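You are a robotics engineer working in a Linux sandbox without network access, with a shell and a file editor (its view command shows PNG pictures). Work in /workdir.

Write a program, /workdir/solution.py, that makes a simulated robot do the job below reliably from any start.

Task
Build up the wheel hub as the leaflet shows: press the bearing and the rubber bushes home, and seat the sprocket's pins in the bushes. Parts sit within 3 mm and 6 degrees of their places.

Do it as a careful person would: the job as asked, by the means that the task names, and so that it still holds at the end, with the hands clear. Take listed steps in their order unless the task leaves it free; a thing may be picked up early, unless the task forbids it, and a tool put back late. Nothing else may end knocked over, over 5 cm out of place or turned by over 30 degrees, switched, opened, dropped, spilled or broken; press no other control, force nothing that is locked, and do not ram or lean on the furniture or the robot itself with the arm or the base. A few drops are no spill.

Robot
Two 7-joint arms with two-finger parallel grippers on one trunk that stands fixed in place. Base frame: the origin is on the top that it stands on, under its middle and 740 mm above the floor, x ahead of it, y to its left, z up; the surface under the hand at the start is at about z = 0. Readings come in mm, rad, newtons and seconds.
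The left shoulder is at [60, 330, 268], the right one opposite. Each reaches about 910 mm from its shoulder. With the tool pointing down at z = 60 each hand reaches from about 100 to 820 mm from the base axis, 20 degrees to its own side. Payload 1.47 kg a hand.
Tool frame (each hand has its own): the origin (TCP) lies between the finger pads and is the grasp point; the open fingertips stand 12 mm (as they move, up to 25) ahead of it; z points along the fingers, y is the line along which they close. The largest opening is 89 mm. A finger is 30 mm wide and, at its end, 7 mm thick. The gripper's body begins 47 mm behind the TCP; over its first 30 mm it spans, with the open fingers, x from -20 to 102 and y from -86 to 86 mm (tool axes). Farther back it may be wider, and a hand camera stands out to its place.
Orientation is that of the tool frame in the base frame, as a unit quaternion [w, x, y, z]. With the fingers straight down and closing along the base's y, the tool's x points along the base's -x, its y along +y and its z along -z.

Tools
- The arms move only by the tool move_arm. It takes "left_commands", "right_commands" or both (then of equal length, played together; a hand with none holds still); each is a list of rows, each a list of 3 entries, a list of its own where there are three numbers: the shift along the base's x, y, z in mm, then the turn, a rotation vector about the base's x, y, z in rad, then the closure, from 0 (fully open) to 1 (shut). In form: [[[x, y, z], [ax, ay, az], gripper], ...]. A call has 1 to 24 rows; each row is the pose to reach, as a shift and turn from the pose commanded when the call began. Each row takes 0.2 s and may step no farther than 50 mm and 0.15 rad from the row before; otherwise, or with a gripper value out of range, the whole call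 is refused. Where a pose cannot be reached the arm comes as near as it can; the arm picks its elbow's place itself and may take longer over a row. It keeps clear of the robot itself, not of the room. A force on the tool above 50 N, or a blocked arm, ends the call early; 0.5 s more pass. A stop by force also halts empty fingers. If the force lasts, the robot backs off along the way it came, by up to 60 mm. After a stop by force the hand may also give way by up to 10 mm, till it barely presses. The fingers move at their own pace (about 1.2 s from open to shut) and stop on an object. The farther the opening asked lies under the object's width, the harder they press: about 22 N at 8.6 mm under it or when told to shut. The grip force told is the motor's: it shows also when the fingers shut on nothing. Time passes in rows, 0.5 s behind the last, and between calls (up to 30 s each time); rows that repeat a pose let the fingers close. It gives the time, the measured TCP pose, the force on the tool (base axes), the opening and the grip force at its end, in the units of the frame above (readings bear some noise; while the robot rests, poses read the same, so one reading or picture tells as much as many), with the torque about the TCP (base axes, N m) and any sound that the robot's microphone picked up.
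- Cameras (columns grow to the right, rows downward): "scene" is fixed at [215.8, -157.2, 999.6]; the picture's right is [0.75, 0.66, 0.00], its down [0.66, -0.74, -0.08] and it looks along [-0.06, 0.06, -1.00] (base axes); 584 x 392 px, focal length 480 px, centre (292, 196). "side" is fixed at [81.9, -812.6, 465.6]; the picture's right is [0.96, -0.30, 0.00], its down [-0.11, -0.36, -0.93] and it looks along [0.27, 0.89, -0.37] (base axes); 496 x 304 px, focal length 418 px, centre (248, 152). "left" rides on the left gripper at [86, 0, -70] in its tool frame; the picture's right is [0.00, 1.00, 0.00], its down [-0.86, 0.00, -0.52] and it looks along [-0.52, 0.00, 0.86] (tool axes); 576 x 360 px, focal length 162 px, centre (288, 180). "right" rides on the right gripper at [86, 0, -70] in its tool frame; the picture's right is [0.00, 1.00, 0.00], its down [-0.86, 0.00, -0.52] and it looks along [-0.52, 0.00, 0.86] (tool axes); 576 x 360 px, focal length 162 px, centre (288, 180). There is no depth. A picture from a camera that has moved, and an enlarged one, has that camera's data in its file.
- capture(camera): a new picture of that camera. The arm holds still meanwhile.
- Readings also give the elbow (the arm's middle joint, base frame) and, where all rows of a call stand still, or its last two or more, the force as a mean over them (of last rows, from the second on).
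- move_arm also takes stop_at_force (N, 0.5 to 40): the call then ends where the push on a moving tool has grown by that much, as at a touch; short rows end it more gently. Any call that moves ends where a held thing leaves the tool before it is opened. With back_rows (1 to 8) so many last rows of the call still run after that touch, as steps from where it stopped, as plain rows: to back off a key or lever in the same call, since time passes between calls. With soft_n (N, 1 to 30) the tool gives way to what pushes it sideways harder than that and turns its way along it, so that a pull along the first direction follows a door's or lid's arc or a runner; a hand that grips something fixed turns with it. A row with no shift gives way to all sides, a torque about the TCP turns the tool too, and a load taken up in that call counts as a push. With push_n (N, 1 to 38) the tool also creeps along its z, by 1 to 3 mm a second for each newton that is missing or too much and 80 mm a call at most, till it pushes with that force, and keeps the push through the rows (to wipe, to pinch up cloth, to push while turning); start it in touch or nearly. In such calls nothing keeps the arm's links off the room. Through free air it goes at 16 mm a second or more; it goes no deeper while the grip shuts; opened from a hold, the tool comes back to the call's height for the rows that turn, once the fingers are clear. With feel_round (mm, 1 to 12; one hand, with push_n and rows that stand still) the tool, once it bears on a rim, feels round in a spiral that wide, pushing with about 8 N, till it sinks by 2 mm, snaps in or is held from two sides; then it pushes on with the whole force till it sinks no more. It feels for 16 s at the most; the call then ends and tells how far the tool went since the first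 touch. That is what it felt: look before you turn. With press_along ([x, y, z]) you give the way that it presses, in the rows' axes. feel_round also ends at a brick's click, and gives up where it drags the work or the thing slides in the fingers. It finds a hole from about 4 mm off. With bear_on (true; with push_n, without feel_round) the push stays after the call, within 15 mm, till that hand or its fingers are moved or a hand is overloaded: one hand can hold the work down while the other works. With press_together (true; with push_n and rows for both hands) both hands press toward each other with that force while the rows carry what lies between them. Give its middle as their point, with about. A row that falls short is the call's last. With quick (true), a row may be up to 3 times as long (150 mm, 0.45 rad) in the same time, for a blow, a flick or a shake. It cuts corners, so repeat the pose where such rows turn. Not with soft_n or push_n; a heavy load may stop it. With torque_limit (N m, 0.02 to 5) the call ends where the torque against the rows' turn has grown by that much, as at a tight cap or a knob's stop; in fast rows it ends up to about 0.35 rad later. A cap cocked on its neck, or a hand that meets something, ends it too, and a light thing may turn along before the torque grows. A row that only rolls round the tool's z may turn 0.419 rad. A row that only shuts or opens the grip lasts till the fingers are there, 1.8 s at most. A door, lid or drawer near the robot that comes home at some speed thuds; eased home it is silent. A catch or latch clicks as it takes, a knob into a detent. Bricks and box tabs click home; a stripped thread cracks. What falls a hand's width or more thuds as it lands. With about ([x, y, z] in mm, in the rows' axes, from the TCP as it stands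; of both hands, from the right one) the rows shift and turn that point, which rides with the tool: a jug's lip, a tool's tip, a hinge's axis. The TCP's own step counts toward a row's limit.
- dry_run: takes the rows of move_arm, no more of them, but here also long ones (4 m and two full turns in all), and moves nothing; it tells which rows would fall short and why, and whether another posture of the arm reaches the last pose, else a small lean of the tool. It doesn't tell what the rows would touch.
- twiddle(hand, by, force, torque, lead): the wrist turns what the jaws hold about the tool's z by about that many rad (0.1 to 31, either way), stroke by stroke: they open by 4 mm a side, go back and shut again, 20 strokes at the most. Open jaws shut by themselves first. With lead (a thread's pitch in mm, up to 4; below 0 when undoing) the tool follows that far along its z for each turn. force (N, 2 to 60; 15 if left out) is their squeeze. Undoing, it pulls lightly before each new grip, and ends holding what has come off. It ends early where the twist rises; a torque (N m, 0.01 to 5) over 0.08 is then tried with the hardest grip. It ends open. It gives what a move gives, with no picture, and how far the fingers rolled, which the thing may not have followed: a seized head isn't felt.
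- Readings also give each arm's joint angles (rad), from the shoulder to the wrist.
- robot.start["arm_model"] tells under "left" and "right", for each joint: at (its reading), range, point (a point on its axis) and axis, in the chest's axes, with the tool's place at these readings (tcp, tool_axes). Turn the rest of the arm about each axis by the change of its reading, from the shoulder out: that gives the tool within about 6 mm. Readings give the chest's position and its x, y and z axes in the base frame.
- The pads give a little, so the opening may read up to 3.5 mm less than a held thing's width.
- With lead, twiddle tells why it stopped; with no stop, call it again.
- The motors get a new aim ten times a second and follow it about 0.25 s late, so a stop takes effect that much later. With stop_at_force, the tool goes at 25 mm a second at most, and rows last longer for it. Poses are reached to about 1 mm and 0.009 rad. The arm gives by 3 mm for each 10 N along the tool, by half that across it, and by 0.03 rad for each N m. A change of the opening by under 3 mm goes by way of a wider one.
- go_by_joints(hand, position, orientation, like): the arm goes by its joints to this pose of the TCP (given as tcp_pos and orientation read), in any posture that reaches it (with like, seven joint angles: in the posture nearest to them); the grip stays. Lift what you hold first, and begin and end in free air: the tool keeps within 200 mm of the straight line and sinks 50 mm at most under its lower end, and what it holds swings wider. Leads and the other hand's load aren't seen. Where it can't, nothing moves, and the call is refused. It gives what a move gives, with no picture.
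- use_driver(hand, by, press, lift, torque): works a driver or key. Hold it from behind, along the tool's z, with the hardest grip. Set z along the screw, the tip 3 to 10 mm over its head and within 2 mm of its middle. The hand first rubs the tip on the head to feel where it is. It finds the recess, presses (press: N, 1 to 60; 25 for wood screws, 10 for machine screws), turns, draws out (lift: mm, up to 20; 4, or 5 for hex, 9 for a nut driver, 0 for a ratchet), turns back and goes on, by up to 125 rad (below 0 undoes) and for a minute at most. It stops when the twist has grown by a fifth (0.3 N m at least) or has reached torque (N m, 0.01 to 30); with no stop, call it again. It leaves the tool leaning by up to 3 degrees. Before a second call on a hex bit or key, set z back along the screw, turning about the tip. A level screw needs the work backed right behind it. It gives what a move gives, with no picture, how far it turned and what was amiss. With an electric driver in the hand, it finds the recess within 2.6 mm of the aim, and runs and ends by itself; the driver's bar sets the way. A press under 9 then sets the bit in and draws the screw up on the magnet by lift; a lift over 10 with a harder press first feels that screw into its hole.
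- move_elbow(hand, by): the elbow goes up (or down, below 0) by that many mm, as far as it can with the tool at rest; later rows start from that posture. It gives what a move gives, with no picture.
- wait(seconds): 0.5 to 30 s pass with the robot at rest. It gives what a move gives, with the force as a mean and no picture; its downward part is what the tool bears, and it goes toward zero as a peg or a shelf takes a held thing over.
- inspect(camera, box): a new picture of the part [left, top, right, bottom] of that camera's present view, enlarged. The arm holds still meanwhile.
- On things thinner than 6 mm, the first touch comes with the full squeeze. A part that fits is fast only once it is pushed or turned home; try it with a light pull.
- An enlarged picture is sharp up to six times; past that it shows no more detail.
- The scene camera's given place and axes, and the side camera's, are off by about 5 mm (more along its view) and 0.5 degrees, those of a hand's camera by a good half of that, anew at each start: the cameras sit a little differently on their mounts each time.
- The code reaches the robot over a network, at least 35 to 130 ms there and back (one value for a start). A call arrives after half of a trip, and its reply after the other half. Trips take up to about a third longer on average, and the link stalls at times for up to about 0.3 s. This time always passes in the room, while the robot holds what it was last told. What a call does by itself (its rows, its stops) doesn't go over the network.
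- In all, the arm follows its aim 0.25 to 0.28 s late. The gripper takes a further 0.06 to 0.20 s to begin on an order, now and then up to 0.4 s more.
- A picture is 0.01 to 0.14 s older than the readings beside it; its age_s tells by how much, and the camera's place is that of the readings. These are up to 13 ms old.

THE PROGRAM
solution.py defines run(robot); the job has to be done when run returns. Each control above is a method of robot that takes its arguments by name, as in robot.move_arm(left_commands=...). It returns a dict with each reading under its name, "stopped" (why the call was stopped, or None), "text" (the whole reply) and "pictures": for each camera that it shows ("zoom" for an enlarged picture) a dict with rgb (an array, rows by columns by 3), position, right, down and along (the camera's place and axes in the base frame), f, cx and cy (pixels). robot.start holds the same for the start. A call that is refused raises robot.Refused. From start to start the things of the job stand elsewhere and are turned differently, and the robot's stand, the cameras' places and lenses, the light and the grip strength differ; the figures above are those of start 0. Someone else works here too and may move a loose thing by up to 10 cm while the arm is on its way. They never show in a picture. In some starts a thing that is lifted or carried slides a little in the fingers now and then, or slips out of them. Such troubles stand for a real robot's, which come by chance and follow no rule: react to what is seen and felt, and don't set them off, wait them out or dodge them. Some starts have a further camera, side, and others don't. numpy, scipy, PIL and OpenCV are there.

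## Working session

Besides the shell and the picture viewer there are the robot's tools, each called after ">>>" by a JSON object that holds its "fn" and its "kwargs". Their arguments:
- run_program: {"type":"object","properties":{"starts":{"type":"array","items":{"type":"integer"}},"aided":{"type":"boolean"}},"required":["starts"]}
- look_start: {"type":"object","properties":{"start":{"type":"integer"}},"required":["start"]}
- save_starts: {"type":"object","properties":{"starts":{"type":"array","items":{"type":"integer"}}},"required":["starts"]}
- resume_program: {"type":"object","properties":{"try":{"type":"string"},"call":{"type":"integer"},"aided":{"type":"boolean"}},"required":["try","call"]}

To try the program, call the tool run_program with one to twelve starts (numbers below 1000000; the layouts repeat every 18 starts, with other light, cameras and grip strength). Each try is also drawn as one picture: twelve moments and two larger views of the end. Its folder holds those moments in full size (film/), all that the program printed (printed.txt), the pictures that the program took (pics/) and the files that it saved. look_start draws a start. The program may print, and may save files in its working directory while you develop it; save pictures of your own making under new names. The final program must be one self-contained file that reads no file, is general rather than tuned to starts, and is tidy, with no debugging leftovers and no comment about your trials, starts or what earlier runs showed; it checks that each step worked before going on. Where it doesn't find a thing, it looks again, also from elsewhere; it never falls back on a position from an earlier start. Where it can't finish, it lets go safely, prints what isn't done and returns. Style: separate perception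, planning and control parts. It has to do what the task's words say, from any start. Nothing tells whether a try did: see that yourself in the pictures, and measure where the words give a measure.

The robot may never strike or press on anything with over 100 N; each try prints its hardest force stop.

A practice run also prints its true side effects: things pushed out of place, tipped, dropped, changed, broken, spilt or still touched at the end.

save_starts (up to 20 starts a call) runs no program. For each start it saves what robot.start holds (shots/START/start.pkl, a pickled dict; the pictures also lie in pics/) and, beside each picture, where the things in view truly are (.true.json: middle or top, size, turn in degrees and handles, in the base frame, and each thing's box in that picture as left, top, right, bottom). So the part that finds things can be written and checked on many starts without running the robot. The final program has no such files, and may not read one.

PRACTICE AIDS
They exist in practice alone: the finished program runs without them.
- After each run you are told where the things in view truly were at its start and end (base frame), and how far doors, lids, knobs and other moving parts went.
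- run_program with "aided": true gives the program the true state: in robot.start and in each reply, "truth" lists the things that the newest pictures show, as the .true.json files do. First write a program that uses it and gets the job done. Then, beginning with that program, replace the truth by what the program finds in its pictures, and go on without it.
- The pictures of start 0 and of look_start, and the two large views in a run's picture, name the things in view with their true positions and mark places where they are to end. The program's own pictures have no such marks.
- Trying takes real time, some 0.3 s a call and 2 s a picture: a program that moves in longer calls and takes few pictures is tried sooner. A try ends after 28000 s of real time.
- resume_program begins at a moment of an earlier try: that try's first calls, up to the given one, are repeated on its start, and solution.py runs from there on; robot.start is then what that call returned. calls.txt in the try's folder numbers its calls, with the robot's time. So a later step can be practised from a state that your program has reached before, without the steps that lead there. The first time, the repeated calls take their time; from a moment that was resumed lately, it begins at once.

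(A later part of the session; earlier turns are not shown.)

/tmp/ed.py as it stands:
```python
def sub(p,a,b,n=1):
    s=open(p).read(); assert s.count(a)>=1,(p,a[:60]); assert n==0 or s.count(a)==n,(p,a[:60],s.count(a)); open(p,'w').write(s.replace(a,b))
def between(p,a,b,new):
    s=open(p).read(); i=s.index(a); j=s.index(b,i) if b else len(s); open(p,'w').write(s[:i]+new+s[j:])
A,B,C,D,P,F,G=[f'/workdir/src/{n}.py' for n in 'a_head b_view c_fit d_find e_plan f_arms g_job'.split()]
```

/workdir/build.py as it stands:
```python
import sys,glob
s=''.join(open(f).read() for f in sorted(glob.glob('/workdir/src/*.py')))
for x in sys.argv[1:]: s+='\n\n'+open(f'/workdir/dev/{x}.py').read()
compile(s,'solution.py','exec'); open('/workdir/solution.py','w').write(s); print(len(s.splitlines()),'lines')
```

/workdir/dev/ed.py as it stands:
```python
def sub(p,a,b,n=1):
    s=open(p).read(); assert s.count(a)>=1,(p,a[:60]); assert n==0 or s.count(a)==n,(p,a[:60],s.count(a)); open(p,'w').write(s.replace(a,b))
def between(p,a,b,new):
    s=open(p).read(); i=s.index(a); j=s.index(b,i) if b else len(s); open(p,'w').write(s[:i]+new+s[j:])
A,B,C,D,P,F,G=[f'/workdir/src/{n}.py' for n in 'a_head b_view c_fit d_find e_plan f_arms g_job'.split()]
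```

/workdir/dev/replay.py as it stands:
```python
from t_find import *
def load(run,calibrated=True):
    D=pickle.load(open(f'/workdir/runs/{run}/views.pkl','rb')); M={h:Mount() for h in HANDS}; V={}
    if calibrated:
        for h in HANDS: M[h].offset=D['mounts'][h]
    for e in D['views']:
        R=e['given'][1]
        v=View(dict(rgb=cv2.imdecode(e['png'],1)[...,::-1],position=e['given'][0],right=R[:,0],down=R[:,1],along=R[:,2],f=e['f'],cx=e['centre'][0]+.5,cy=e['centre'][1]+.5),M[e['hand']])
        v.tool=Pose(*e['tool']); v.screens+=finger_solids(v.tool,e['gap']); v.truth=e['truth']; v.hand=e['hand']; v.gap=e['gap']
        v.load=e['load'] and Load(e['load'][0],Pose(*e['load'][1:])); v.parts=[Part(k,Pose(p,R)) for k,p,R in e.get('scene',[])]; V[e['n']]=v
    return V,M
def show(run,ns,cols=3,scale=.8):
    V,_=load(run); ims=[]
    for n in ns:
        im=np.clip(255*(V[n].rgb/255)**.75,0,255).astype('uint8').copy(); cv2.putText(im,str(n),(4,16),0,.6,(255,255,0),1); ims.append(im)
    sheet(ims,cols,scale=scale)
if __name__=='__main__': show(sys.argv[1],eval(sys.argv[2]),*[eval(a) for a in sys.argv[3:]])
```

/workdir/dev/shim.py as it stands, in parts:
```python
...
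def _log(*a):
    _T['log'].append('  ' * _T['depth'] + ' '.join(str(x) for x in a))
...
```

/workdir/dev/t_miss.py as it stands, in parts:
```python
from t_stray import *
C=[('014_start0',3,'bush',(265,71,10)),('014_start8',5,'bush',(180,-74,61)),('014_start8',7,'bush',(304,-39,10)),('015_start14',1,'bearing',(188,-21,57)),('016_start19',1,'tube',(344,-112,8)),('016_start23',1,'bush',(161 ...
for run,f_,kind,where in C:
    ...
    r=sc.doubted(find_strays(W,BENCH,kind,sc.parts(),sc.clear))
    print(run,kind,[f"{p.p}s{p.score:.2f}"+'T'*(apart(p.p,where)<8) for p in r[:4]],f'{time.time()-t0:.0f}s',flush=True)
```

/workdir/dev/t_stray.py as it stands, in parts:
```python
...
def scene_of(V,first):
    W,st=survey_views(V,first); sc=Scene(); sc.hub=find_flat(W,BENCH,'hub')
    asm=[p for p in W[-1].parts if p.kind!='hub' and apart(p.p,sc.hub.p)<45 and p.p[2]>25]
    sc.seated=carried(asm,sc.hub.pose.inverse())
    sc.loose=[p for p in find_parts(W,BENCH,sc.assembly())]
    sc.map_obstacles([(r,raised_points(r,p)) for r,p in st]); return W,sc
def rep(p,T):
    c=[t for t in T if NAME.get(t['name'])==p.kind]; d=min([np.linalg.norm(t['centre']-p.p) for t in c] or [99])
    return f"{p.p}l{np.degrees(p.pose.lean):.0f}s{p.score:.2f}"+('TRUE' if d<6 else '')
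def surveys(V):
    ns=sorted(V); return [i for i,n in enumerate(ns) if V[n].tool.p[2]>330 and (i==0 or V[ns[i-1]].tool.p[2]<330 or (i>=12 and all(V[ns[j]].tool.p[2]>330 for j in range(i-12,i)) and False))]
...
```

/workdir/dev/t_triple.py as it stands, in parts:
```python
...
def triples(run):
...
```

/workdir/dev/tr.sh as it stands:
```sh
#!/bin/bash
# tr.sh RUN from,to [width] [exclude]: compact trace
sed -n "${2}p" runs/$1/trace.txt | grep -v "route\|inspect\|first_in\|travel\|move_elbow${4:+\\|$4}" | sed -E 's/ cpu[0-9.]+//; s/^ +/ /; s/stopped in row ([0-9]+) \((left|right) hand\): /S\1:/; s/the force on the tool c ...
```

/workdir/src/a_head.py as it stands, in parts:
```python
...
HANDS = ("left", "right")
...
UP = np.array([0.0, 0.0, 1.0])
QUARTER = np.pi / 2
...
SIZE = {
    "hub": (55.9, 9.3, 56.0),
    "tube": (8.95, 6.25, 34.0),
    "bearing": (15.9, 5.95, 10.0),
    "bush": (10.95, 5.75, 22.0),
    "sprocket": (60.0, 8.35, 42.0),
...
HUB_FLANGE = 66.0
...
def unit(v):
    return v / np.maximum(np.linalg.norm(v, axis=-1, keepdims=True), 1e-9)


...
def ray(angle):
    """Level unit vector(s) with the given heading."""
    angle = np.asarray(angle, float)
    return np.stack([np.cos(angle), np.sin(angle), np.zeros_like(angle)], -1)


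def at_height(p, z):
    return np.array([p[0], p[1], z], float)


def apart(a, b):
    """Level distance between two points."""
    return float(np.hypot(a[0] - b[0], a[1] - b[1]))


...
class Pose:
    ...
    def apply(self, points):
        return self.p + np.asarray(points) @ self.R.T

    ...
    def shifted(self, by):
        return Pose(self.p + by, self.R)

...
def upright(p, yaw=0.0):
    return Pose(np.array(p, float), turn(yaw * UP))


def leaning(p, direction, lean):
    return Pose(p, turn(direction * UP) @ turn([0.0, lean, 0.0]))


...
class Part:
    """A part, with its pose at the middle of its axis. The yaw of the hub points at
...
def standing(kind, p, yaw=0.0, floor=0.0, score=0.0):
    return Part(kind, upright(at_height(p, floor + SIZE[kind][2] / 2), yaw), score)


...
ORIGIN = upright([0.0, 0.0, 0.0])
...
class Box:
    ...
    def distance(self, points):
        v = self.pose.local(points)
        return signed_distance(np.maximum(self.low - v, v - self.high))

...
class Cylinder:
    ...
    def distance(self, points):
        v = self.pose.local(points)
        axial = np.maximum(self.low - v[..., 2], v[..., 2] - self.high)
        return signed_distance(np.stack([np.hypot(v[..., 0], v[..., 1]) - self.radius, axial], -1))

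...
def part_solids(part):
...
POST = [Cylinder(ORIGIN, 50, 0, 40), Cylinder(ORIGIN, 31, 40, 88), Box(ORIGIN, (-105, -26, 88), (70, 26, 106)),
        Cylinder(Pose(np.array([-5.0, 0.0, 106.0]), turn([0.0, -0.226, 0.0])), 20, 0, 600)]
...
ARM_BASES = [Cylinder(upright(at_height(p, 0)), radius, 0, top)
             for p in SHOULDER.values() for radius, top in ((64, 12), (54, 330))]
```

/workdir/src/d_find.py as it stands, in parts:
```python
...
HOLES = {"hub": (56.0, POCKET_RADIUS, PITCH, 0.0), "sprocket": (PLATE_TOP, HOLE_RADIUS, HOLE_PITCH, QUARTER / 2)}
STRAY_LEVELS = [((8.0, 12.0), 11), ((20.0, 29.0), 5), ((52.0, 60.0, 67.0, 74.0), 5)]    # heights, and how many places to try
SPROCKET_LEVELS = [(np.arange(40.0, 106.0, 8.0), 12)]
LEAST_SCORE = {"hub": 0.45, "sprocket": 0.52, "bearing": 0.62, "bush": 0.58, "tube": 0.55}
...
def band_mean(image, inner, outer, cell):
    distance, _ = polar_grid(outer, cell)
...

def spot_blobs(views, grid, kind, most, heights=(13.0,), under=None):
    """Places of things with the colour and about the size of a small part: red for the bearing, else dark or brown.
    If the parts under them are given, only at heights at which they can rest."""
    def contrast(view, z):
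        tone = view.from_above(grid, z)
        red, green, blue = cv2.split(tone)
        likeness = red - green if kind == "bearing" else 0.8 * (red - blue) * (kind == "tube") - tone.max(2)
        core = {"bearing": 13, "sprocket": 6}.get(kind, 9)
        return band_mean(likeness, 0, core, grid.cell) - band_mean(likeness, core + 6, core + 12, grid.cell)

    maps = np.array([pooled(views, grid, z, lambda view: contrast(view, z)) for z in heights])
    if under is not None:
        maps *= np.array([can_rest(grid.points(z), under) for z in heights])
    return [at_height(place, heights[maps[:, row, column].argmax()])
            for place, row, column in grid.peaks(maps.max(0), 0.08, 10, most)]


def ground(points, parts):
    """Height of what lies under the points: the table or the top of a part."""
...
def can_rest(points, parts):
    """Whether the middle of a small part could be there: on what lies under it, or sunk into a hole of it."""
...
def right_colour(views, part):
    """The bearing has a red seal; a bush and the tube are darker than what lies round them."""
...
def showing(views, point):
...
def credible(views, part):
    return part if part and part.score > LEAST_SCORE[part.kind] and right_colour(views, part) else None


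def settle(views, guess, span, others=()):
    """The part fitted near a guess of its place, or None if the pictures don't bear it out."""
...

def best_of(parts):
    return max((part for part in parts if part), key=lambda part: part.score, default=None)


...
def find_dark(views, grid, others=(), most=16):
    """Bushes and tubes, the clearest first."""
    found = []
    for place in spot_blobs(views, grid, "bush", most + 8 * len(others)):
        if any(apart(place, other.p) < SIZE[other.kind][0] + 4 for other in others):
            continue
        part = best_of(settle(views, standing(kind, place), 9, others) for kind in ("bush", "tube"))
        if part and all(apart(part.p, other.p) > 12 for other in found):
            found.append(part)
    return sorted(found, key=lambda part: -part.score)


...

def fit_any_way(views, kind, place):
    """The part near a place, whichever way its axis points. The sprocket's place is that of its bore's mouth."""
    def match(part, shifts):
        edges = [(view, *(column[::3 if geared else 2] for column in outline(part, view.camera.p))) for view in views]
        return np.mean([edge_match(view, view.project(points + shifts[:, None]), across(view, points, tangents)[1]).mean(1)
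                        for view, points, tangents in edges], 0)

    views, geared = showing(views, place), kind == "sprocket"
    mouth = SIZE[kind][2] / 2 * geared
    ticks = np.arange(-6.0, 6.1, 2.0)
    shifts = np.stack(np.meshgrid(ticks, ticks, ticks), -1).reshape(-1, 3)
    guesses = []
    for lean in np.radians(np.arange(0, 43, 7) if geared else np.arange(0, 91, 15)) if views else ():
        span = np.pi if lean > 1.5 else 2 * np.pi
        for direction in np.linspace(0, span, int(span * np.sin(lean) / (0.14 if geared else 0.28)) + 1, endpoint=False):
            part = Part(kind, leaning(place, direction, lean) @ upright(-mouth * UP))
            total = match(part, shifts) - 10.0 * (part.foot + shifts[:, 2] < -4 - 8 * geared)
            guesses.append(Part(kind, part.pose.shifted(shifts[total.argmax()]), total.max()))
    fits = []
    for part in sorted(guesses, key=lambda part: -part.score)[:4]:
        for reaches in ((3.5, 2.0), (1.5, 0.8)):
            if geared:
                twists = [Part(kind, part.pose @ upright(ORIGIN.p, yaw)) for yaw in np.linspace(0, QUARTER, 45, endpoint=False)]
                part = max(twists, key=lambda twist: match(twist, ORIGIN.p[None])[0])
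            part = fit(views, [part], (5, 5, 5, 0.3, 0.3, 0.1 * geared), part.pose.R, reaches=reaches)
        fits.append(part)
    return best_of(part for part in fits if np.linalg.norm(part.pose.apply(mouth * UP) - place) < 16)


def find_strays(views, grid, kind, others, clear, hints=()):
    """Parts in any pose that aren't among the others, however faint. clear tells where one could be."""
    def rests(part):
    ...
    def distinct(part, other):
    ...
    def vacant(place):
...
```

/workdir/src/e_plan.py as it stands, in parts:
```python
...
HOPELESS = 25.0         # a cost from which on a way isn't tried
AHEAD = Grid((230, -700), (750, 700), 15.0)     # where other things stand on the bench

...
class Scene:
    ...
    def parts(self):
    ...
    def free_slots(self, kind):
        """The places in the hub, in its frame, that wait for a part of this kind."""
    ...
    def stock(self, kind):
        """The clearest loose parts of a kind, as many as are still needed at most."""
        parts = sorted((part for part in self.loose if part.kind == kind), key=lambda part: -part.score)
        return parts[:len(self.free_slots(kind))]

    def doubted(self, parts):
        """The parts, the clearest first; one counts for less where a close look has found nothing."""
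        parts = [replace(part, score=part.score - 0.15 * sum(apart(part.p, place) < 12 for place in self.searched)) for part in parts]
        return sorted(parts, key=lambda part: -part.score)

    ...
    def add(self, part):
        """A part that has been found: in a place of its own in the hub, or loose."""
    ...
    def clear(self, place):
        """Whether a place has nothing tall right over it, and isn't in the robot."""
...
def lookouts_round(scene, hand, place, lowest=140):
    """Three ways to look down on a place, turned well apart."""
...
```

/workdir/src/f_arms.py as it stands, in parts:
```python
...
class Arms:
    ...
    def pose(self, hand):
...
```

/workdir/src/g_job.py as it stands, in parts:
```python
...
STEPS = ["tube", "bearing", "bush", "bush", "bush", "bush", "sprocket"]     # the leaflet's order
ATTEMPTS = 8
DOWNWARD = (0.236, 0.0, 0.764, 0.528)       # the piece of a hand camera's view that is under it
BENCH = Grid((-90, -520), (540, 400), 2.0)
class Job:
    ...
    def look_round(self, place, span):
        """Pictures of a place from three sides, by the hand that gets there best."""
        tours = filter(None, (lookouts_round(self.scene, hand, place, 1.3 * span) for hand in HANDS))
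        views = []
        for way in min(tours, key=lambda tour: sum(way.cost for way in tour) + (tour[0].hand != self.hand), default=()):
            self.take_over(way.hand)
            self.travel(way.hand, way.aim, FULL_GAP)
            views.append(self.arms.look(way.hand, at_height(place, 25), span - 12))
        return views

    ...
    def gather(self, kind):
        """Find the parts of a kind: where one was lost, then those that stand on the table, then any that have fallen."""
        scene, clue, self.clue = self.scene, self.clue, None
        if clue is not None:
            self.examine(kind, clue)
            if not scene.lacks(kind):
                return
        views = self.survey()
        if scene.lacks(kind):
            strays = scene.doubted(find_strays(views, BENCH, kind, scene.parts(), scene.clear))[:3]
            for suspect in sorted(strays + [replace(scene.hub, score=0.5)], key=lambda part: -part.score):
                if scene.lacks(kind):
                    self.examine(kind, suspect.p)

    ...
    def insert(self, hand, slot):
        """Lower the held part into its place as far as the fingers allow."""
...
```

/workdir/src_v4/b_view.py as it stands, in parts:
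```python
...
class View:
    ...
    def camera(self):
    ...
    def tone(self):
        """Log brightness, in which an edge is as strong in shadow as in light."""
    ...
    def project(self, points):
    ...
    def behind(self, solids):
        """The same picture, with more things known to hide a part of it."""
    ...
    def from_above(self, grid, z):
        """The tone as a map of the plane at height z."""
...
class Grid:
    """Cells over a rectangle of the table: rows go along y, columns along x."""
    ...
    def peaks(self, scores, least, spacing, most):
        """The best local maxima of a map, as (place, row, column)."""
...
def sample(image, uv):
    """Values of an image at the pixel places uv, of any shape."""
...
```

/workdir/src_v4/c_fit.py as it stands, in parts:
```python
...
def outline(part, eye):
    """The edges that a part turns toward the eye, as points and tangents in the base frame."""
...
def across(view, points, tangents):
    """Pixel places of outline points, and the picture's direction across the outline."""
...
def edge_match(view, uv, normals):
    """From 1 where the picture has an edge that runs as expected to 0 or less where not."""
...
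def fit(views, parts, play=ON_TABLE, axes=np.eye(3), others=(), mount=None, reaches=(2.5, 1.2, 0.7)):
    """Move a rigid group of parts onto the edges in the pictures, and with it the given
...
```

```bash
cd /workdir; sed -n '/^def find_strays/,/^def confirm/p' src/d_find.py; cat > /tmp/t.py <<'EOF'
import sys; sys.path.insert(0,'/workdir/dev')
from t_stray import *
run,f,kind,where='014_start0',3,'bush',(265,71,10)
where=np.array(where,float); V,M=load(run); S=surveys(V); W,sc=scene_of(V,S[f]); others=sc.parts()
print([(p.kind,p.p) for p in others])
views=[view.behind([solid for other in others for solid in part_solids(other)]) for view in W]
print(len(showing(W,where)),len(showing(views,where)),[v.camera.p for v in showing(views,where)])
for hs in ((8.,12.),(20.,29.)):
  pl=spot_blobs(views,BENCH,kind,100,hs,others)
  for i,q in enumerate(pl):
    if apart(q,where)<25:
        p=fit_any_way(views,kind,q); print(i,q,p and (p.p,p.score,np.degrees(p.pose.lean),p.foot,right_colour(views,p)))
ims=[]
for v in showing(W,where):
    u=v.project(where).astype(int); im=np.pad(v.rgb.astype('uint8'),((60,60),(60,60),(0,0)))[u[1]:u[1]+120,u[0]:u[0]+120]; ims.append(cv2.resize(im,None,fx=3,fy=3))
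cv2.imwrite('/workdir/tmp/a.png',np.hstack(ims)[...,::-1])
EOF
python3 /tmp/t.py | sed 's/array//g'
```

```text
def find_strays(views, grid, kind, others, clear, hints=()):
    """Parts in any pose that aren't among the others, however faint. clear tells where one could be."""
    def rests(part):
        return kind == "sprocket" or can_rest(part.p, others) and -5 < part.foot < ground(part.p, others) + 4

    def distinct(part, other):
        return np.linalg.norm(part.p - other.p) > (13 if "bearing" in (kind, other.kind) else 18)

    def vacant(place):
        return clear(place) and all(apart(place, other.p) > SIZE[other.kind][0] + 6 or place[2] > other.top + 8
                                    for other in others if other.kind not in HOLES)

    views = [view.behind([solid for other in others for solid in part_solids(other)]) for view in views]
    levels = SPROCKET_LEVELS if kind == "sprocket" else STRAY_LEVELS
    under = None if kind == "sprocket" else others
    places = [place for heights, most in levels
              for place in [*filter(vacant, spot_blobs(views, grid, kind, 100, heights, under))][:most]]
    fits = [fit_any_way(views, kind, place) for place in [*hints, *places]]
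    return [part for part in fits if part and clear(part.p) and rests(part) and right_colour(views, part)
            and all(distinct(part, other) for other in others)]


def confirm(view, part, others):
[('sprocket', ([ 312., -244.,   21.])), ('bush', ([154., -25.,  11.])), ('bush', ([161.,  36.,  11.])), ('hub', ([278., -42.,  28.])), ('tube', ([279., -41.,  29.])), ('bearing', ([279., -41.,  51.])), ('bush', ([251., -66.,  51.]))]
3 3 [([ 78., 242., 470.]), ([126., 244., 472.]), ([128., 292., 470.])]
4 [266.  74.  12.] (([266.,  69.,   8.]), 0.8078767054496772, np.float64(73.58424034961888), np.float64(-5.91750067382957), True)
2 [264.  78.  20.] (([265.,  70.,   8.]), 0.807167310825603, np.float64(73.6502777790753), np.float64(-5.767575814320707), True)
```

```bash
cd /workdir; cat > /tmp/e5.py <<'EOF'
import sys; sys.path.insert(0,'/tmp')
from ed import *
sub(D,'and -5 < part.foot < ground','and -8 < part.foot < ground')
between(D,'''    fits = [fit_any_way(views, kind, place) for place in [*hints''','''

def confirm''','''    strays = []
    for part in clearest_first(fit_any_way(views, kind, place) for place in [*hints, *places]):
        if (clear(part.p) and rests(part) and right_colour(views, part)
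                and all(distinct(part, other) for other in others + strays)):
            strays.append(part)
    return strays
''')
sub(D,'''def best_of(parts):
    return max((part for part in parts if part), key=lambda part: part.score, default=None)
''','''def clearest_first(parts):
    return sorted(filter(None, parts), key=lambda part: -part.score)


def best_of(parts):
    return next(iter(clearest_first(parts)), None)
''')
sub(D,'    return sorted(found, key=lambda part: -part.score)','    return clearest_first(found)')
sub(D,'for part in sorted(guesses, key=lambda part: -part.score)[:4]:','for part in clearest_first(guesses)[:4]:')
sub(P,'''        parts = sorted((part for part in self.loose if part.kind == kind), key=lambda part: -part.score)
        return parts[:len(self.free_slots(kind))]''','''        return clearest_first(part for part in self.loose if part.kind == kind)[:len(self.free_slots(kind))]''')
sub(P,'''        parts = [replace(part, score=part.score - 0.15 * sum(apart(part.p, place) < 12 for place in self.searched)) for part in parts]
        return sorted(parts, key=lambda part: -part.score)''','''        return clearest_first(replace(part, score=part.score - 0.15 * sum(apart(part.p, place) < 12 for place in self.searched))
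                              for part in parts)''')
sub(G,'''            strays = scene.doubted(find_strays(views, BENCH, kind, scene.parts(), scene.clear))[:3]
            for suspect in sorted(strays + [replace(scene.hub, score=0.5)], key=lambda part: -part.score):
''','''            strays = scene.doubted(find_strays(views, BENCH, kind, scene.parts(), scene.clear))
            off_hub = [part for part in strays if apart(part.p, scene.hub.p) > HUB_FLANGE]
            for suspect in clearest_first(off_hub[:3] + [replace(scene.hub, score=0.5)]):
''')
EOF
python3 /tmp/e5.py; n=$(grep -n -m1 "do_step 1" runs/017_start110/trace.txt | cut -d: -f1); m=$(grep -n -m1 " pick " runs/017_start110/trace.txt | cut -d: -f1); dev/tr.sh 017_start110 "$m,$n" 200 "see_hub\|^ *-> View" | awk '!(/!!/ && p==$0){print} {p=$0}' | head -62
```

```text
 pick <tube [106.4 179.1 17. ] lean0.0 s0.67> <tube [0. 0. 1.] lean0.0 s0.00>
 -> Way(2.4 right Aim([105.8 179.4 49. ] -30 12) 40) 
 #47 t90.4 11 r [115.4 173.9 98.7] F[-1.2 0.8 0.7] gap40.1 
 confirm View <tube [106.4 179.1 17. ] lean0.0 s0.67>
 !! Setback("the tube isn't where it was")
do_step 0
 bring tube 0
 pick <tube [271.3 -29.5 17. ] lean0.0 s0.63> <tube [0. 0. 1.] lean0.0 s0.00>
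 !! Setback('neither hand can take the tube')
do_step 0
 bring tube 0
 gather tube
 examine tube [106.4 179.1 17. ]
 look_round [106.4 179.1 17. ] 106.0
 #49 t94.7 7 r [123.1 170.1 149.2] F[ 0.5 0.6 -0.3] gap40.1 right hand out of reach, appro:row 2 (row 2: the arm would meet the other arm; short by 22.0 mm and 0.0 rad)
 #50 t99.7 22 r [ 252.4 -556.4 407.1] F[0.7 0.5 0.1] gap40.1 
 #51 t101.0 4 r [ 258.9 -592.2 419.9] F[ 0.1 0.6 -0.1] gap40.1 
 #53 t107.2 22 l [167.6 205.2 340.1] F[ 0.1 0.9 -0.4] gap88.8 
 #54 t110.1 12 l [126.9 179.9 138.5] F[ 0.4 -0.3 -0.1] gap88.8 
 #56 t115.3 20 l [101.3 197.2 167.1] F[ 0.3 -0.9 0.5] gap88.8 
 #58 t120.6 20 l [ 89.1 169.4 137.8] F[-0.6 0.6 0.3] gap88.8 
 -> 3 views 
 find_strays tube
 -> [<tube [122.1 257. 16.3] lean0.4 s0.92>] 
 look_round [122.1 257. 16.3] 106.0
 -> [] 
 find_strays tube
 -> [<tube [122.1 257. 16.3] lean0.4 s0.92>, <tube [122.1 257. 16.3] lean0.2 s0.93>, <tube [120.6 288.4 9.4] lean89.0 s0.20>] 
 pick <tube [122.1 257. 16.3] lean0.2 s0.93> <tube [0. 0. 1.] lean0.0 s0.00>
 -> Way(3.5 left Aim([126.6 252.5 48.3] -45 28) 40) 
 #61 t134.4 19 l [143.2 235.9 92.5] F[-0.4 0.2 -0.1] gap39.6 
 confirm View <tube [122.1 257. 16.3] lean0.2 s0.93>
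 -> <tube [121.3 257.6 16.3] lean0.2 s0.92> 
 #63 t136.2 4 l [137.3 241.4 79. ] F[ 0. -0.9 0.2] gap39.6 
 #64 t138.3 10 {'saf': 6} l [128.1 251. 54.8] F[ 0.3 -0.5 0.2] gap39.6 left hand out of reach, approa:row 8 (row 8: the arm would meet the robot's body; short by 4.0 mm and 0.0 rad)
 #65 t139.1 3 l [128.1 251.1 54.8] F[-0.5 -0.2 -1.3] gap39.6 left hand out of reach, approa:row 1 (row 1: the arm would meet the robot's body; short by 7.0 mm and 0.0 rad)
 #66 t139.8 2 l [128.1 251.1 54.8] F[-0.2 0.5 0.7] gap39.6 left hand out of reach, approa:row 1 (row 1: the arm would meet the robot's body; short by 5.0 mm and 0.0 rad)
 #67 t140.6 2 l [128.1 251.1 54.8] F[-0.2 0.5 -0.3] gap39.6 left hand out of reach, approa:row 1 (row 1: the arm would meet the robot's body; short by 5.0 mm and 0.0 rad)
 #68 t141.3 2 l [128.1 251.1 54.8] F[ 0.2 0.5 -0.8] gap39.6 left hand out of reach, approa:row 1 (row 1: the arm would meet the robot's body; short by 5.0 mm and 0.0 rad)
 !! Setback("the left hand didn't get to its place")
do_step 0
 bring tube 0
 pick <tube [121.3 257.6 16.3] lean0.2 s0.92> <tube [0. 0. 1.] lean0.0 s0.00>
 #69 t144.4 8 l [140.7 239.1 339. ] F[-0.1 0.7 -0.7] gap39.6 
 #70 t147.6 13 l [260. 589.9 419.8] F[ 0. -1. 0.2] gap39.6 
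 #72 dry right hand would fall short: row 9, 10, 11, 12, 13 (row 9: the arm would meet the other arm; short by 6.0 mm and 0.0 rad; no clear posture reaches the last pose from here)
 #73 dry right hand would fall short: row 9, 10, 11, 12, 13 (row 9: the arm would meet the other arm; short by 22.0 mm and 0.035 rad; no clear posture reaches the last pose from here; it does with the
 #74 dry right hand would fall short: row 10, 11, 12, 13 (row 10: the arm would meet the other arm; short by 70.0 mm and 0.0 rad; no clear posture reaches the last pose from here)
 #75 dry right hand would fall short: row 10, 11, 12, 13 (row 10: the arm would meet the other arm; short by 70.0 mm and 0.0 rad; no clear posture reaches the last pose from here)
 #76 dry right hand would fall short: row 9, 10, 11, 12, 13 (row 9: the arm would meet the robot's body; short by 35.0 mm and 0.035 rad; no clear posture reaches the last pose from here; it does with 
 #77 dry right hand would fall short: row 9, 10, 11, 12, 13 (row 9: the arm would meet the robot's body; short by 32.0 mm and 0.052 rad; another posture of the arm reaches the last pose)
 #78 dry right hand would fall short: row 9, 10, 11, 12, 13 (row 9: the arm would meet the robot's body; short by 45.0 mm and 0.07 rad; no clear posture reaches the last pose from here; it does with t
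 #79 dry right hand would fall short: row 9, 10, 11, 12, 13 (row 9: the arm would meet the robot's body; short by 42.0 mm and 0.087 rad; no clear posture reaches the last pose from here; it does with 
 #80 dry right hand would fall short: row 9, 10, 11, 12, 13 (row 9: the arm would meet the other arm; short by 50.0 mm and 0.122 rad; no clear posture reaches the last pose from here)
 #81 dry right hand would fall short: row 9, 10, 11, 12, 13 (row 9: the arm would meet the other arm; short by 50.0 mm and 0.122 rad; no clear posture reaches the last pose from here)
 #82 dry right hand would fall short: row 9, 10, 11, 12, 13 (row 9: the arm would meet the other arm; short by 25.0 mm and 0.017 rad; no clear posture reaches the last pose from here)
 #83 dry right hand would fall short: row 10, 11, 12, 13 (row 10: the arm would meet the other arm; short by 57.0 mm and 0.0 rad; no clear posture reaches the last pose from here)
 #84 t151.8 4 r [ 260.2 -589.5 419.7] F[-0.9 0. -0.3] gap40.1 
 #86 dry left hand would fall short: row 9 (row 9: the arm would meet the robot's body; short by 11.0 mm and 0.0 rad; no clear posture reaches the last pose from here; it does with the tool turned by 
 -> Way(7.2 left Aim([124.5 252.2 48.3] -60 28) 40) 
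 #88 t158.1 22 l [136.4 231.5 92.8] F[-0.1 0.4 -0.1] gap39.6 
 #89 t158.8 1 l [136.4 231.4 92.9] F[-0.2 0.6 0.9] gap39.6 
```

```bash
cd /workdir; n=$(grep -n -m1 "do_step 1" runs/017_start112/trace.txt | cut -d: -f1); m=$(grep -n -m1 "slipped" runs/017_start112/trace.txt | cut -d: -f1); dev/tr.sh 017_start112 "$((m-3)),$n" 190 "see_hub\|^ *-> View\|^ *#" | awk '!(/!!/ && p==$0){print} {p=$0}' | head -50; grep -n "pick\|confirm" -A1 runs/017_start112/trace.txt | grep inspect | head
```

```text
 !! Setback('the tube slipped out of the left hand')
do_step 0
 bring tube 0
 gather tube
 examine tube [233.7 34.4 101.7]
 look_round [233.7 34.4 101.7] 106.0
 -> 3 views 
 is_seated <tube [220.6 -19. 29. ] lean0.0 s0.00>
 -> False 
 find_strays tube
 -> [<tube [188. -42.8 63.1] lean47.1 s0.35>, <tube [251.6 3.1 70.9] lean15.8 s0.30>, <tube [239.6 -46.6 62.7] lean33.9 s0.33>, <tube [254.4 128.4 15.6] lean0.5 s0.92>, <tube [254.5 128.5 15
 look_round [254.5 128.5 15.4] 106.0
 -> 3 views 
 find_strays tube
 -> [<tube [254.3 128.1 15.9] lean0.2 s0.90>, <tube [254.3 128.1 16. ] lean0.1 s0.91>, <tube [206.7 123.1 8.4] lean76.0 s0.10>, <tube [355.4 236.2 13.5] lean72.3 s0.40>] 
 pick <tube [254.3 128.1 16. ] lean0.1 s0.91> <tube [0. 0. 1.] lean0.0 s0.00>
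 -> Way(0.4 left Aim([254.3 128.1 46.6] 45 0) 40) 
 confirm View <tube [254.3 128.1 16. ] lean0.1 s0.91>
 !! Setback("the tube isn't where it was")
do_step 0
 bring tube 0
 gather tube
 examine tube [254.3 128.1 16. ]
 look_round [254.3 128.1 16. ] 106.0
 -> 3 views 
 find_strays tube
 -> [<tube [254.7 197.7 27.9] lean14.1 s0.51>, <tube [338.4 140.3 12.4] lean4.4 s0.72>, <tube [207.2 126. 12.4] lean81.4 s0.20>, <tube [310.6 242.2 5.9] lean84.1 s0.23>] 
 look_round [338.4 140.3 12.4] 106.0
 -> 3 views 
 find_strays tube
 -> [<tube [336.3 139.7 16.3] lean0.5 s0.86>, <tube [336.3 139.7 16.4] lean0.5 s0.86>] 
 pick <tube [336.3 139.7 16.4] lean0.5 s0.86> <tube [0. 0. 1.] lean0.0 s0.00>
 -> Way(0.5 left Aim([336.3 139.7 47. ] 75 0) 40) 
 confirm View <tube [336.3 139.7 16.4] lean0.5 s0.86>
 -> <tube [336. 139.6 16.4] lean0.5 s0.93> 
 hover left <tube [0. 0. 1.] lean0.0 s0.00>
 -> Way(0.3 left Aim([220.8 -18.8 82.3] 45 1) 30) 
 see_load left
 fit_in_hand View <tube [222.5 -17.8 101.6] lean0.1 s0.00>
 -> <tube [222.2 -18.1 102. ] lean0.4 s0.91> 
 -> None inhand [-0.2 -0. 31. ]
 -> True 
 insert left <tube [0. 0. 1.] lean0.0 s0.00>
 in_line left <tube [0. 0. 1.] lean0.0 s0.00>
 -> True 
 let_go left
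 sits left <tube [0. 0. 1.] lean0.0 s0.00>
 is_seated <tube [220.3 -18.9 29. ] lean0.0 s0.00>
 -> True 
 -> True 
```

```bash
cd /workdir; cat > /tmp/e6.py <<'EOF'
import sys; sys.path.insert(0,'/tmp')
from ed import *
sub(G,'''        tours = filter(None, (lookouts_round(self.scene, hand, place, 1.3 * span) for hand in HANDS))
        views = []
        for way in min(tours, key=lambda tour: sum(way.cost for way in tour) + (tour[0].hand != self.hand), default=()):
''','''        tours, views = [], []
        for inward in (0, 50, 100):
            over = place + inward * unit(at_height(MIDDLE - place, 0))
            tours += [(sum(way.cost for way in tour) + (tour[0].hand != self.hand) + inward / 10, tour)
                      for tour in (lookouts_round(self.scene, hand, over, 1.3 * span) for hand in HANDS) if tour]
            if tours and min(cost for cost, _ in tours) < 12:
                break
        for way in min(tours, key=lambda entry: entry[0], default=(0, []))[1]:
''')
sub(P,'AHEAD = Grid(','MIDDLE = np.array([240.0, 0.0, 0.0])        # of the space in which both hands work freely\nAHEAD = Grid(')
sub(D,'''        if any(apart(place, other.p) < SIZE[other.kind][0] + 4 for other in others):
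            continue
        part = best_of(settle(views, standing(kind, place), 9, others) for kind in ("bush", "tube"))
        if part and all(apart(part.p, other.p) > 12 for other in found):
            found.append(part)
''','''        part = vacant(place) and best_of(settle(views, standing(kind, place), 9, others) for kind in ("bush", "tube"))
        if part and vacant(part.p):
            found.append(part)
''')
sub(D,'''    found = []
    for place in spot_blobs(views, grid, "bush", most''','''    def vacant(place):
        return all(apart(place, other.p) > SIZE[other.kind][0] + 4 for other in [*others, *found])

    found = []
    for place in spot_blobs(views, grid, "bush", most''')
sub(G,'ATTEMPTS = 8','ATTEMPTS = 10')
EOF
python3 /tmp/e6.py; python3 build.py; python3 dev/replay.py 016_start21 "[368,370,372]" 3 0.75; cp tmp/a.png tmp/b.png; cat dev/t_triple.py
```

```text
2002 lines
from t_stray import *
import re
def triples(run):
    L=open(f'/workdir/runs/{run}/trace.txt').read().split('\n'); out=[]
    for i,l in enumerate(L):
        m=re.match(r' *examine (\w+) \[(.*)\]',l)
        if m: kind=m.group(1)
        m=re.match(r' *look_round \[(.*?)\]',l)
        if m:
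            ns=[]
            for k in L[i+1:i+40]:
                if 'views' in k or '!!' in k: break
                if 'inspect' in k: ns.append(int(re.search(r'#(\d+)',k).group(1)))
            if len(ns)==3: out.append((kind,np.array(m.group(1).split(),float),ns))
    return out
if __name__=='__main__':
  for run in sys.argv[1:]:
    V,M=load(run)
    for kind,place,ns in triples(run):
        if place[0]>450 or abs(place[1])>400: continue
        W=[V[n] for n in ns]; others=W[-1].parts; T=[t for v in W for t in v.truth]; span=2*SIZE[kind][0]/3+100
        clear=lambda p: all(s.distance(p)>3 for s in POST+ARM_BASES)
        r=sorted(find_strays(W,Grid(place-span,place+span,1.5),kind,others,clear,[place]),key=lambda p:-p.score)
        hub=[p for p in others if p.kind=='hub'][0]; sc=Scene(); sc.hub=hub
        sc.seated=carried([p for p in others if p.kind!='hub' and apart(p.p,hub.p)<45 and p.p[2]>25],hub.pose.inverse())
        LEAST_SCORE[kind]-=1; fs=[fit_seated(W,sc.in_hub(s)) for s in sc.free_slots(kind)] if apart(place,hub.p)<60 else []; LEAST_SCORE[kind]+=1
        print(run[4:],ns[0],kind,[rep(p,T) for p in r[:3]],[f and round(f.score,2) for f in fs],flush=True)
```

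View /workdir/tmp/b.png

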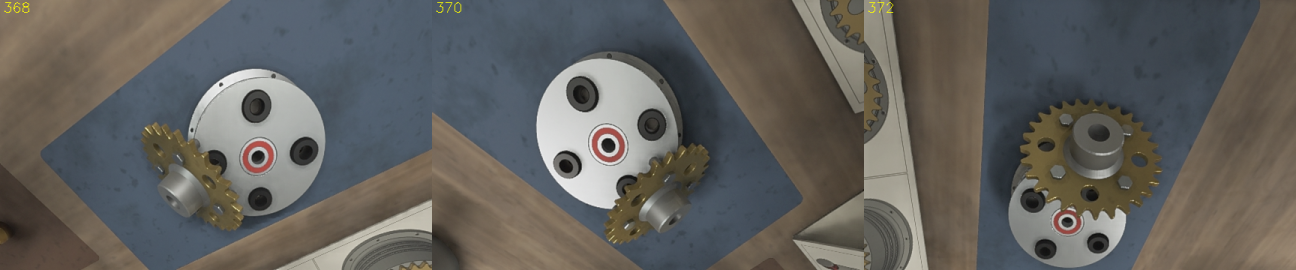

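```bash
cd /workdir; cat > /tmp/e7.py <<'EOF'
import sys; sys.path.insert(0,'/tmp')
from ed import *
between(D,'def spot_blobs(','    maps = np.array','''def likeness(tone, kind):
    """How much a tone is like a part's: red for the bearing, golden for the sprocket, else dark or brown."""
    red, green, blue = np.moveaxis(tone, -1, 0)
    if kind in ("bearing", "sprocket"):
        return red - green if kind == "bearing" else np.clip(green - blue, 0.2, 0.7)
    return 0.8 * (red - blue) * (kind == "tube") - tone.max(-1)


def spot_blobs(views, grid, kind, most, heights=(13.0,), under=None):
    """Places of things with the colour and about the size of a part.
    If the parts under them are given, only at heights at which they can rest."""
    def contrast(view, z):
        alike = likeness(view.from_above(grid, z), kind)
        core, beyond = {"bearing": (13, 19), "sprocket": (50, 64)}.get(kind, (9, 15))
        return band_mean(alike, 0, core, grid.cell) - band_mean(alike, beyond, beyond + 6, grid.cell)

''')
sub(D,'grid.peaks(maps.max(0), 0.08, 10, most)','grid.peaks(maps.max(0), 0.06, max(10, SIZE[kind][0] / 2), most)')
between(D,'def fit_any_way(','def find_strays','''def leanings(place, most, step, ends_alike=False):
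    """Poses at a place whose axes point every way, up to a lean."""
    for lean in np.arange(0, most + 0.01, step):
        span = np.pi if ends_alike and lean > 1.5 else 2 * np.pi
        for direction in np.linspace(0, span, int(span * np.sin(lean) / (1.07 * step)) + 1, endpoint=False):
            yield leaning(place, direction, lean)


def lattice(span, step):
    ticks = np.arange(-span, span + 0.01, step)
    return np.stack(np.meshgrid(ticks, ticks, ticks), -1).reshape(-1, 3)


def outline_match(views, part, shifts):
    """How well the pictures bear out the outline of a part, at each of the shifts."""
    edges = [(view, *(column[::2] for column in outline(part, view.camera.p))) for view in views]
    return np.mean([edge_match(view, view.project(points + shifts[:, None]), across(view, points, tangents)[1]).mean(1)
                    for view, points, tangents in edges], 0)


def fit_sleeve(views, kind, place):
    """The small part near a place, whichever way its axis points."""
    shifts, guesses, fits = lattice(6.0, 2.0), [], []
    for pose in leanings(place, QUARTER, QUARTER / 6, ends_alike=True):
        total = outline_match(views, Part(kind, pose), shifts) - 10.0 * (Part(kind, pose).foot + shifts[:, 2] < -4)
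        guesses.append(Part(kind, pose.shifted(shifts[total.argmax()]), total.max()))
    for part in clearest_first(guesses)[:4]:
        for reaches in ((3.5, 2.0), (1.5, 0.8)):
            part = fit(views, [part], (5, 5, 5, 0.3, 0.3, 0), part.pose.R, reaches=reaches)
        fits.append(part)
    return best_of(part for part in fits if np.linalg.norm(part.p - place) < 16)


def fit_sprocket(views, place):
    """The sprocket near a place, however it leans: its plate is laid over the golden patch, then its outline is fitted."""
    def laid(poses, shifts):
        for pose in poses:
            inner, rim, beyond = (np.mean([sample(image, view.project(pose.apply(radius * around) + shifts[:, None])).mean(1)
                                           for view, image in zip(views, golden)], 0) for radius in (32, 51, 62))
            total = inner / 2 + rim - beyond
            yield Part("sprocket", pose.shifted(shifts[total.argmax()]), total.max())

    around, golden = ray(np.arange(30) * np.pi / 15), [likeness(view.tone, "sprocket") for view in views]
    fits = []
    for part in clearest_first(laid(leanings(place, 1.3, 0.18), lattice(24.0, 6.0)))[:4]:
        part = best_of(laid((part.pose @ pose for pose in leanings(ORIGIN.p, 0.16, 0.04)), lattice(6.0, 2.0)))
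        part = Part("sprocket", part.pose @ upright(3 * UP))
        for reaches in ((3.5, 2.0), (2.5, 1.5), (1.5, 0.8)):
            twists = [Part("sprocket", part.pose @ upright(ORIGIN.p, yaw)) for yaw in np.linspace(0, QUARTER, 45, endpoint=False)]
            part = max(twists, key=lambda twist: outline_match(views, twist, ORIGIN.p[None])[0])
            part = fit(views, [part], (5, 5, 5, 0.3, 0.3, 0.1), part.pose.R, reaches=reaches)
        fits.append(part)
    return best_of(fits)


def fit_any_way(views, kind, place):
    views = showing(views, place)
    return views and (fit_sprocket(views, place) if kind == "sprocket" else fit_sleeve(views, kind, place))


''')
sub(D,'SPROCKET_LEVELS = [(np.arange(40.0, 106.0, 8.0), 12)]','SPROCKET_LEVELS = [(np.arange(18.0, 91.0, 12.0), 4)]')
EOF
python3 /tmp/e7.py; python3 build.py; cat > dev/t_spr.py <<'EOF'
from t_triple import *
for run in sys.argv[1:]:
    V,M=load(run); k=0
    clear=lambda p: all(s.distance(p)>3 for s in POST+ARM_BASES)
    for kind,place,ns in triples(run):
        if kind!='sprocket' or place[0]<100 or place[0]>450 or abs(place[1])>300: continue
        k+=1
        if k>4: break
        W=[V[n] for n in ns]; others=W[-1].parts; T=[t for v in W for t in v.truth]; span=140; t0=time.time()
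        r=find_strays(W,Grid(place-span,place+span,1.5),kind,others,clear,[place])
        print(run[4:],ns[0],place,[rep(p,T) for p in r[:3]],f'{time.time()-t0:.0f}s',flush=True)
    S=surveys(V)
    if len(S)>1 and run!='016_start19':
        W,sc=scene_of(V,S[-1]); T=[t for v in W for t in v.truth]; t0=time.time()
        print('  survey',[rep(p,T) for p in find_strays(W,BENCH,'sprocket',sc.parts(),sc.clear)],f'{time.time()-t0:.0f}s')
EOF
python3 dev/t_spr.py 016_start19 016_start21 016_start23
```

```text
2039 lines
start19 342 [ 278. -112.  110.] ['[ 275. -128.   38.]l28s0.82TRUE', '[ 278. -125.   81.]l26s0.09'] 9s
start21 368 [ 304. -133.  111.] ['[ 313. -142.   87.]l78s0.04'] 5s
start21 402 [303. -90.  28.] ['[ 298. -158.   52.]l52s0.65TRUE'] 2s
start21 412 [257. -91.  68.] ['[ 247. -122.   85.]l68s0.09'] 5s
start21 429 [233. -43.  71.] ['[251. -65.  96.]l82s0.18'] 5s
  survey ['[518.  -8.  96.]l79s0.25'] 12s
start23 897 [300.  13. 110.] ['[284. -31.  49.]l51s0.59TRUE', '[286. -13.  77.]l81s0.09'] 7s
start23 931 [308.  33.  28.] ['[284. -31.  49.]l51s0.55TRUE'] 3s
start23 938 [252.  45.  81.] ['[284. -31.  49.]l51s0.54TRUE', '[317. -18.  14.]l81s0.11', '[228.  11.  65.]l63s0.06'] 12s
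start23 945 [331.   7.  70.] ['[284. -32.  49.]l51s0.58TRUE'] 7s
  survey [] 14s
```

```bash
cd /workdir; cat > /tmp/t.py <<'EOF'
import sys; sys.path.insert(0,'/workdir/dev')
from t_triple import *
def go(W,grid,others,true):
    for VV in (W,[view.behind([solid for other in others for solid in part_solids(other)]) for view in W]):
        print(len(showing(VV,true)),spot_blobs(VV,grid,'sprocket',5,np.arange(18.,91,12)))
    p=fit_sprocket(showing(W,true),true); print('  at truth',p.p,p.score,np.degrees(p.pose.lean))
    p=fit_sprocket(showing(VV,true),true); print('  at truth',p.p,p.score,np.degrees(p.pose.lean))
V,M=load('016_start21'); W=[V[n] for n in (368,370,372)]; pl=np.array([304,-133,111.]); T=np.array([297,-159,50.])
go(W,Grid(pl-140,pl+140,1.5),W[-1].parts,T)
W,sc=scene_of(V,surveys(V)[-1]); go(W,BENCH,sc.parts(),T); print(sc.clear(T))
V,M=load('016_start23'); T=np.array([284,-31,48.]); W,sc=scene_of(V,surveys(V)[-1]); go(W,BENCH,sc.parts(),T); print(sc.clear(T))
EOF
python3 /tmp/t.py | sed 's/array//g'
```

```text
3 [([ 296., -147.,   54.])]
3 [([ 293., -144.,   42.])]
  at truth [ 297. -159.   50.] 0.5949841872782837 51.3504374656705
  at truth [ 297. -159.   50.] 0.5949841872782837 51.3504374656705
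4 [([540., -10.,  66.]), ([ 540., -140.,   18.]), ([ 284., -158.,   78.]), ([540., 122.,  54.])]
4 [([540., -10.,  66.]), ([ 540., -140.,   18.]), ([ 284., -158.,   78.]), ([540., 122.,  54.])]
  at truth [ 296. -158.   51.] 0.6223959451117095 50.97283348943762
  at truth [ 296. -158.   51.] 0.6223959451117095 50.97283348943762
False
6 [([286., -26.,  54.]), ([494., -50.,  78.])]
6 [([286., -26.,  54.]), ([494., -50.,  78.])]
  at truth [284. -31.  49.] 0.437405090578613 50.31198139699531
  at truth [284. -31.  49.] 0.437405090578613 50.31198139699531
False
```

```bash
cd /workdir; cat > /tmp/t.py <<'EOF'
import sys; sys.path.insert(0,'/workdir/dev')
from t_triple import *
V,M=load('016_start21'); views=[V[n] for n in (368,370,372)]; T=np.array([297,-159,50.])
true=fit_sprocket(views,T); print(true.pose.R[:,2]*100)
around, golden = ray(np.arange(30) * np.pi / 15), [likeness(view.tone, "sprocket") for view in views]
def laid(poses, shifts):
        for pose in poses:
            inner, rim, beyond = (np.mean([sample(image, view.project(pose.apply(radius * around) + shifts[:, None])).mean(1)
                                           for view, image in zip(views, golden)], 0) for radius in (32, 51, 62))
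            total = inner / 2 + rim - beyond
            yield Part("sprocket", pose.shifted(shifts[total.argmax()]), total.max())
print('true',[p.score for p in laid([true.pose@upright(-3*UP)],ORIGIN.p[None])])
for p in clearest_first(laid(leanings(np.array([293,-144,42.]), 1.3, 0.18), lattice(24.0, 6.0)))[:7]:
    q=best_of(laid((p.pose @ pose for pose in leanings(ORIGIN.p, 0.16, 0.04)), lattice(6.0, 2.0)))
    print(p.p,p.pose.R[:,2]*100,'%.3f'%p.score,'->',q.p,q.pose.R[:,2]*100,'%.3f'%q.score)
cv2.imwrite('/workdir/tmp/a.png',cv2.resize(np.hstack([(g-.2)*500 for g in golden]).astype('uint8'),None,fx=.7,fy=.7))
EOF
python3 /tmp/t.py | sed 's/array//g'
```

```text
[  8. -78.  62.]
true [np.float32(0.28349525)]
[ 299. -156.   48.] [  9. -78.  62.] 0.284 -> [ 297. -156.   48.] [  9. -78.  62.] 0.302
[ 305. -138.   36.] [ -0. -95.  31.] 0.244 -> [ 303. -142.   36.] [ -0. -92.  38.] 0.264
[ 293. -138.   48.] [ 19. -93.  31.] 0.242 -> [ 295. -140.   52.] [ 11. -98.  17.] 0.259
[ 299. -156.   54.] [  9. -65.  75.] 0.236 -> [ 297. -156.   48.] [  7. -76.  64.] 0.297
[ 287. -150.   42.] [ 24. -85.  47.] 0.235 -> [ 285. -144.   36.] [ 29. -88.  37.] 0.259
[ 305. -144.   42.] [-14. -87.  47.] 0.232 -> [ 301. -142.   36.] [ -4. -93.  37.] 0.257
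[ 287. -138.   36.] [ 36. -88.  31.] 0.229 -> [ 285. -142.   34.] [ 25. -91.  32.] 0.265
```

```bash
cd /workdir; cat > /tmp/e8.py <<'EOF'
import sys; sys.path.insert(0,'/tmp')
from ed import *
between(D,'def fit_any_way(','def confirm(','''def stray_sleeves(views, grid, kind, others, clear, hints):
    """Small parts in any pose that aren't among the others."""
    def rests(part):
        return can_rest(part.p, others) and -8 < part.foot < ground(part.p, others) + 4

    def distinct(part, other):
        return np.linalg.norm(part.p - other.p) > (13 if "bearing" in (kind, other.kind) else 18)

    def vacant(place):
        return clear(place) and all(apart(place, other.p) > SIZE[other.kind][0] + 6 or place[2] > other.top + 8
                                    for other in others if other.kind not in HOLES)

    places, strays = list(hints), []
    for heights, most in STRAY_LEVELS:
        places += [*filter(vacant, spot_blobs(views, grid, kind, 100, heights, others))][:most]
    for part in clearest_first(fit_sleeve(showing(views, place), kind, place) for place in places if showing(views, place)):
        if (clear(part.p) and rests(part) and right_colour(views, part)
                and all(distinct(part, other) for other in others + strays)):
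            strays.append(part)
    return strays


def find_strays(views, grid, kind, others, clear, hints=()):
    """Parts of a kind in any pose, however faint, the clearest first. clear tells where one could be."""
    views = [view.behind([solid for other in others for solid in part_solids(other)]) for view in views]
    if kind != "sprocket":
        return stray_sleeves(views, grid, kind, others, clear, hints)
    places = [place for place in spot_blobs(views, grid, kind, 8, np.arange(18.0, 91.0, 12.0)) if clear(at_height(place, 120))]
    return clearest_first(fit_sprocket(showing(views, place), place) for place in places[:4] if showing(views, place))


''')
sub(D,'SPROCKET_LEVELS = [(np.arange(18.0, 91.0, 12.0), 4)]\n','')
sub(D,'''    return part if part and part.score > LEAST_SCORE[part.kind] and right_colour(views, part) else None
''','''    """The part, if enough of its outline is borne out; a leaning sprocket hides more of its own."""
    if not part or not right_colour(views, part):
        return None
    return part if part.score > LEAST_SCORE[part.kind] - 0.1 * (part.kind == "sprocket" and part.fallen) else None
''')
EOF
python3 /tmp/e8.py; python3 build.py; python3 dev/t_spr.py 016_start19 016_start21 016_start23
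```

```text
2042 lines
start19 342 [ 278. -112.  110.] ['[ 275. -128.   38.]l28s0.82TRUE'] 4s
start21 368 [ 304. -133.  111.] [] 1s
start21 402 [303. -90.  28.] ['[ 298. -158.   52.]l52s0.65TRUE'] 2s
start21 412 [257. -91.  68.] [] 1s
start21 429 [233. -43.  71.] [] 1s
  survey ['[ 296. -158.   52.]l51s0.61TRUE', '[518.  -8.  96.]l79s0.25'] 11s
start23 897 [300.  13. 110.] ['[284. -31.  49.]l51s0.59TRUE'] 3s
start23 931 [308.  33.  28.] ['[284. -31.  49.]l51s0.55TRUE'] 3s
start23 938 [252.  45.  81.] ['[284. -31.  49.]l51s0.54TRUE', '[317. -18.  14.]l81s0.11'] 8s
start23 945 [331.   7.  70.] ['[284. -32.  49.]l51s0.58TRUE'] 3s
  survey ['[284. -31.  49.]l50s0.44TRUE', '[494. -63.  64.]l51s0.11'] 25s
```

```bash
cd /workdir; cat > /tmp/e9.py <<'EOF'
import sys; sys.path.insert(0,'/tmp')
from ed import *
line='    views = [view.behind([solid for other in others for solid in part_solids(other)]) for view in views]\n'
sub(D,line,'')
sub(D,'    places, strays = list(hints), []\n',line+'    places, strays = list(hints), []\n')
EOF
python3 /tmp/e9.py; python3 build.py; python3 dev/t_spr.py 016_start21 | cut -c1-120
cat > dev/nudge.py <<'EOF'
# ---- practice only: the program's idea of the hub's place is thrown off now and then, as if it had been moved
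_N = {'rng': None, 'done': set()}
def _nudged(name, share):
    f = getattr(Job, name)
    def g(self, *a):
        if _N['rng'] is None: _N['rng'] = np.random.default_rng(int(self.arms.robot.start['pictures']['left']['rgb'].sum()))
        key = (name, len(self.scene.seated))
        if key not in _N['done']:
            _N['done'].add(key); r = _N['rng']
            if r.random() < share:
                d = r.uniform(25, 100) * ray(r.uniform(0, 6.3)); h = self.scene.hub
                self.scene.hub = standing('hub', h.p + d, h.pose.yaw + r.uniform(-.4, .4), score=h.score)
                print('NUDGE', name, key[1], d.round()); _log('NUDGE', d)
        return f(self, *a)
    setattr(Job, name, g)
_nudged('hover', .45); _nudged('calibrate', .5)
EOF
sed -i "s/^_DROP = .*/ATTEMPTS = 4\n_DROP = dict(share={'tube': .3, 'bearing': .3, 'bush': .15, 'sprocket': 1.0}, near=(15, 70))/" dev/drop.py; python3 build.py shim nudge
```

```text
2042 lines
start21 368 [ 304. -133.  111.] ['[ 297. -159.   50.]l51s0.59TRUE'] 4s
start21 402 [303. -90.  28.] ['[ 297. -158.   51.]l52s0.54TRUE'] 4s
start21 412 [257. -91.  68.] [] 0s
start21 429 [233. -43.  71.] [] 0s
  survey ['[ 296. -158.   52.]l51s0.61TRUE', '[518.  -8.  96.]l79s0.25'] 10s
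2155 lines
```

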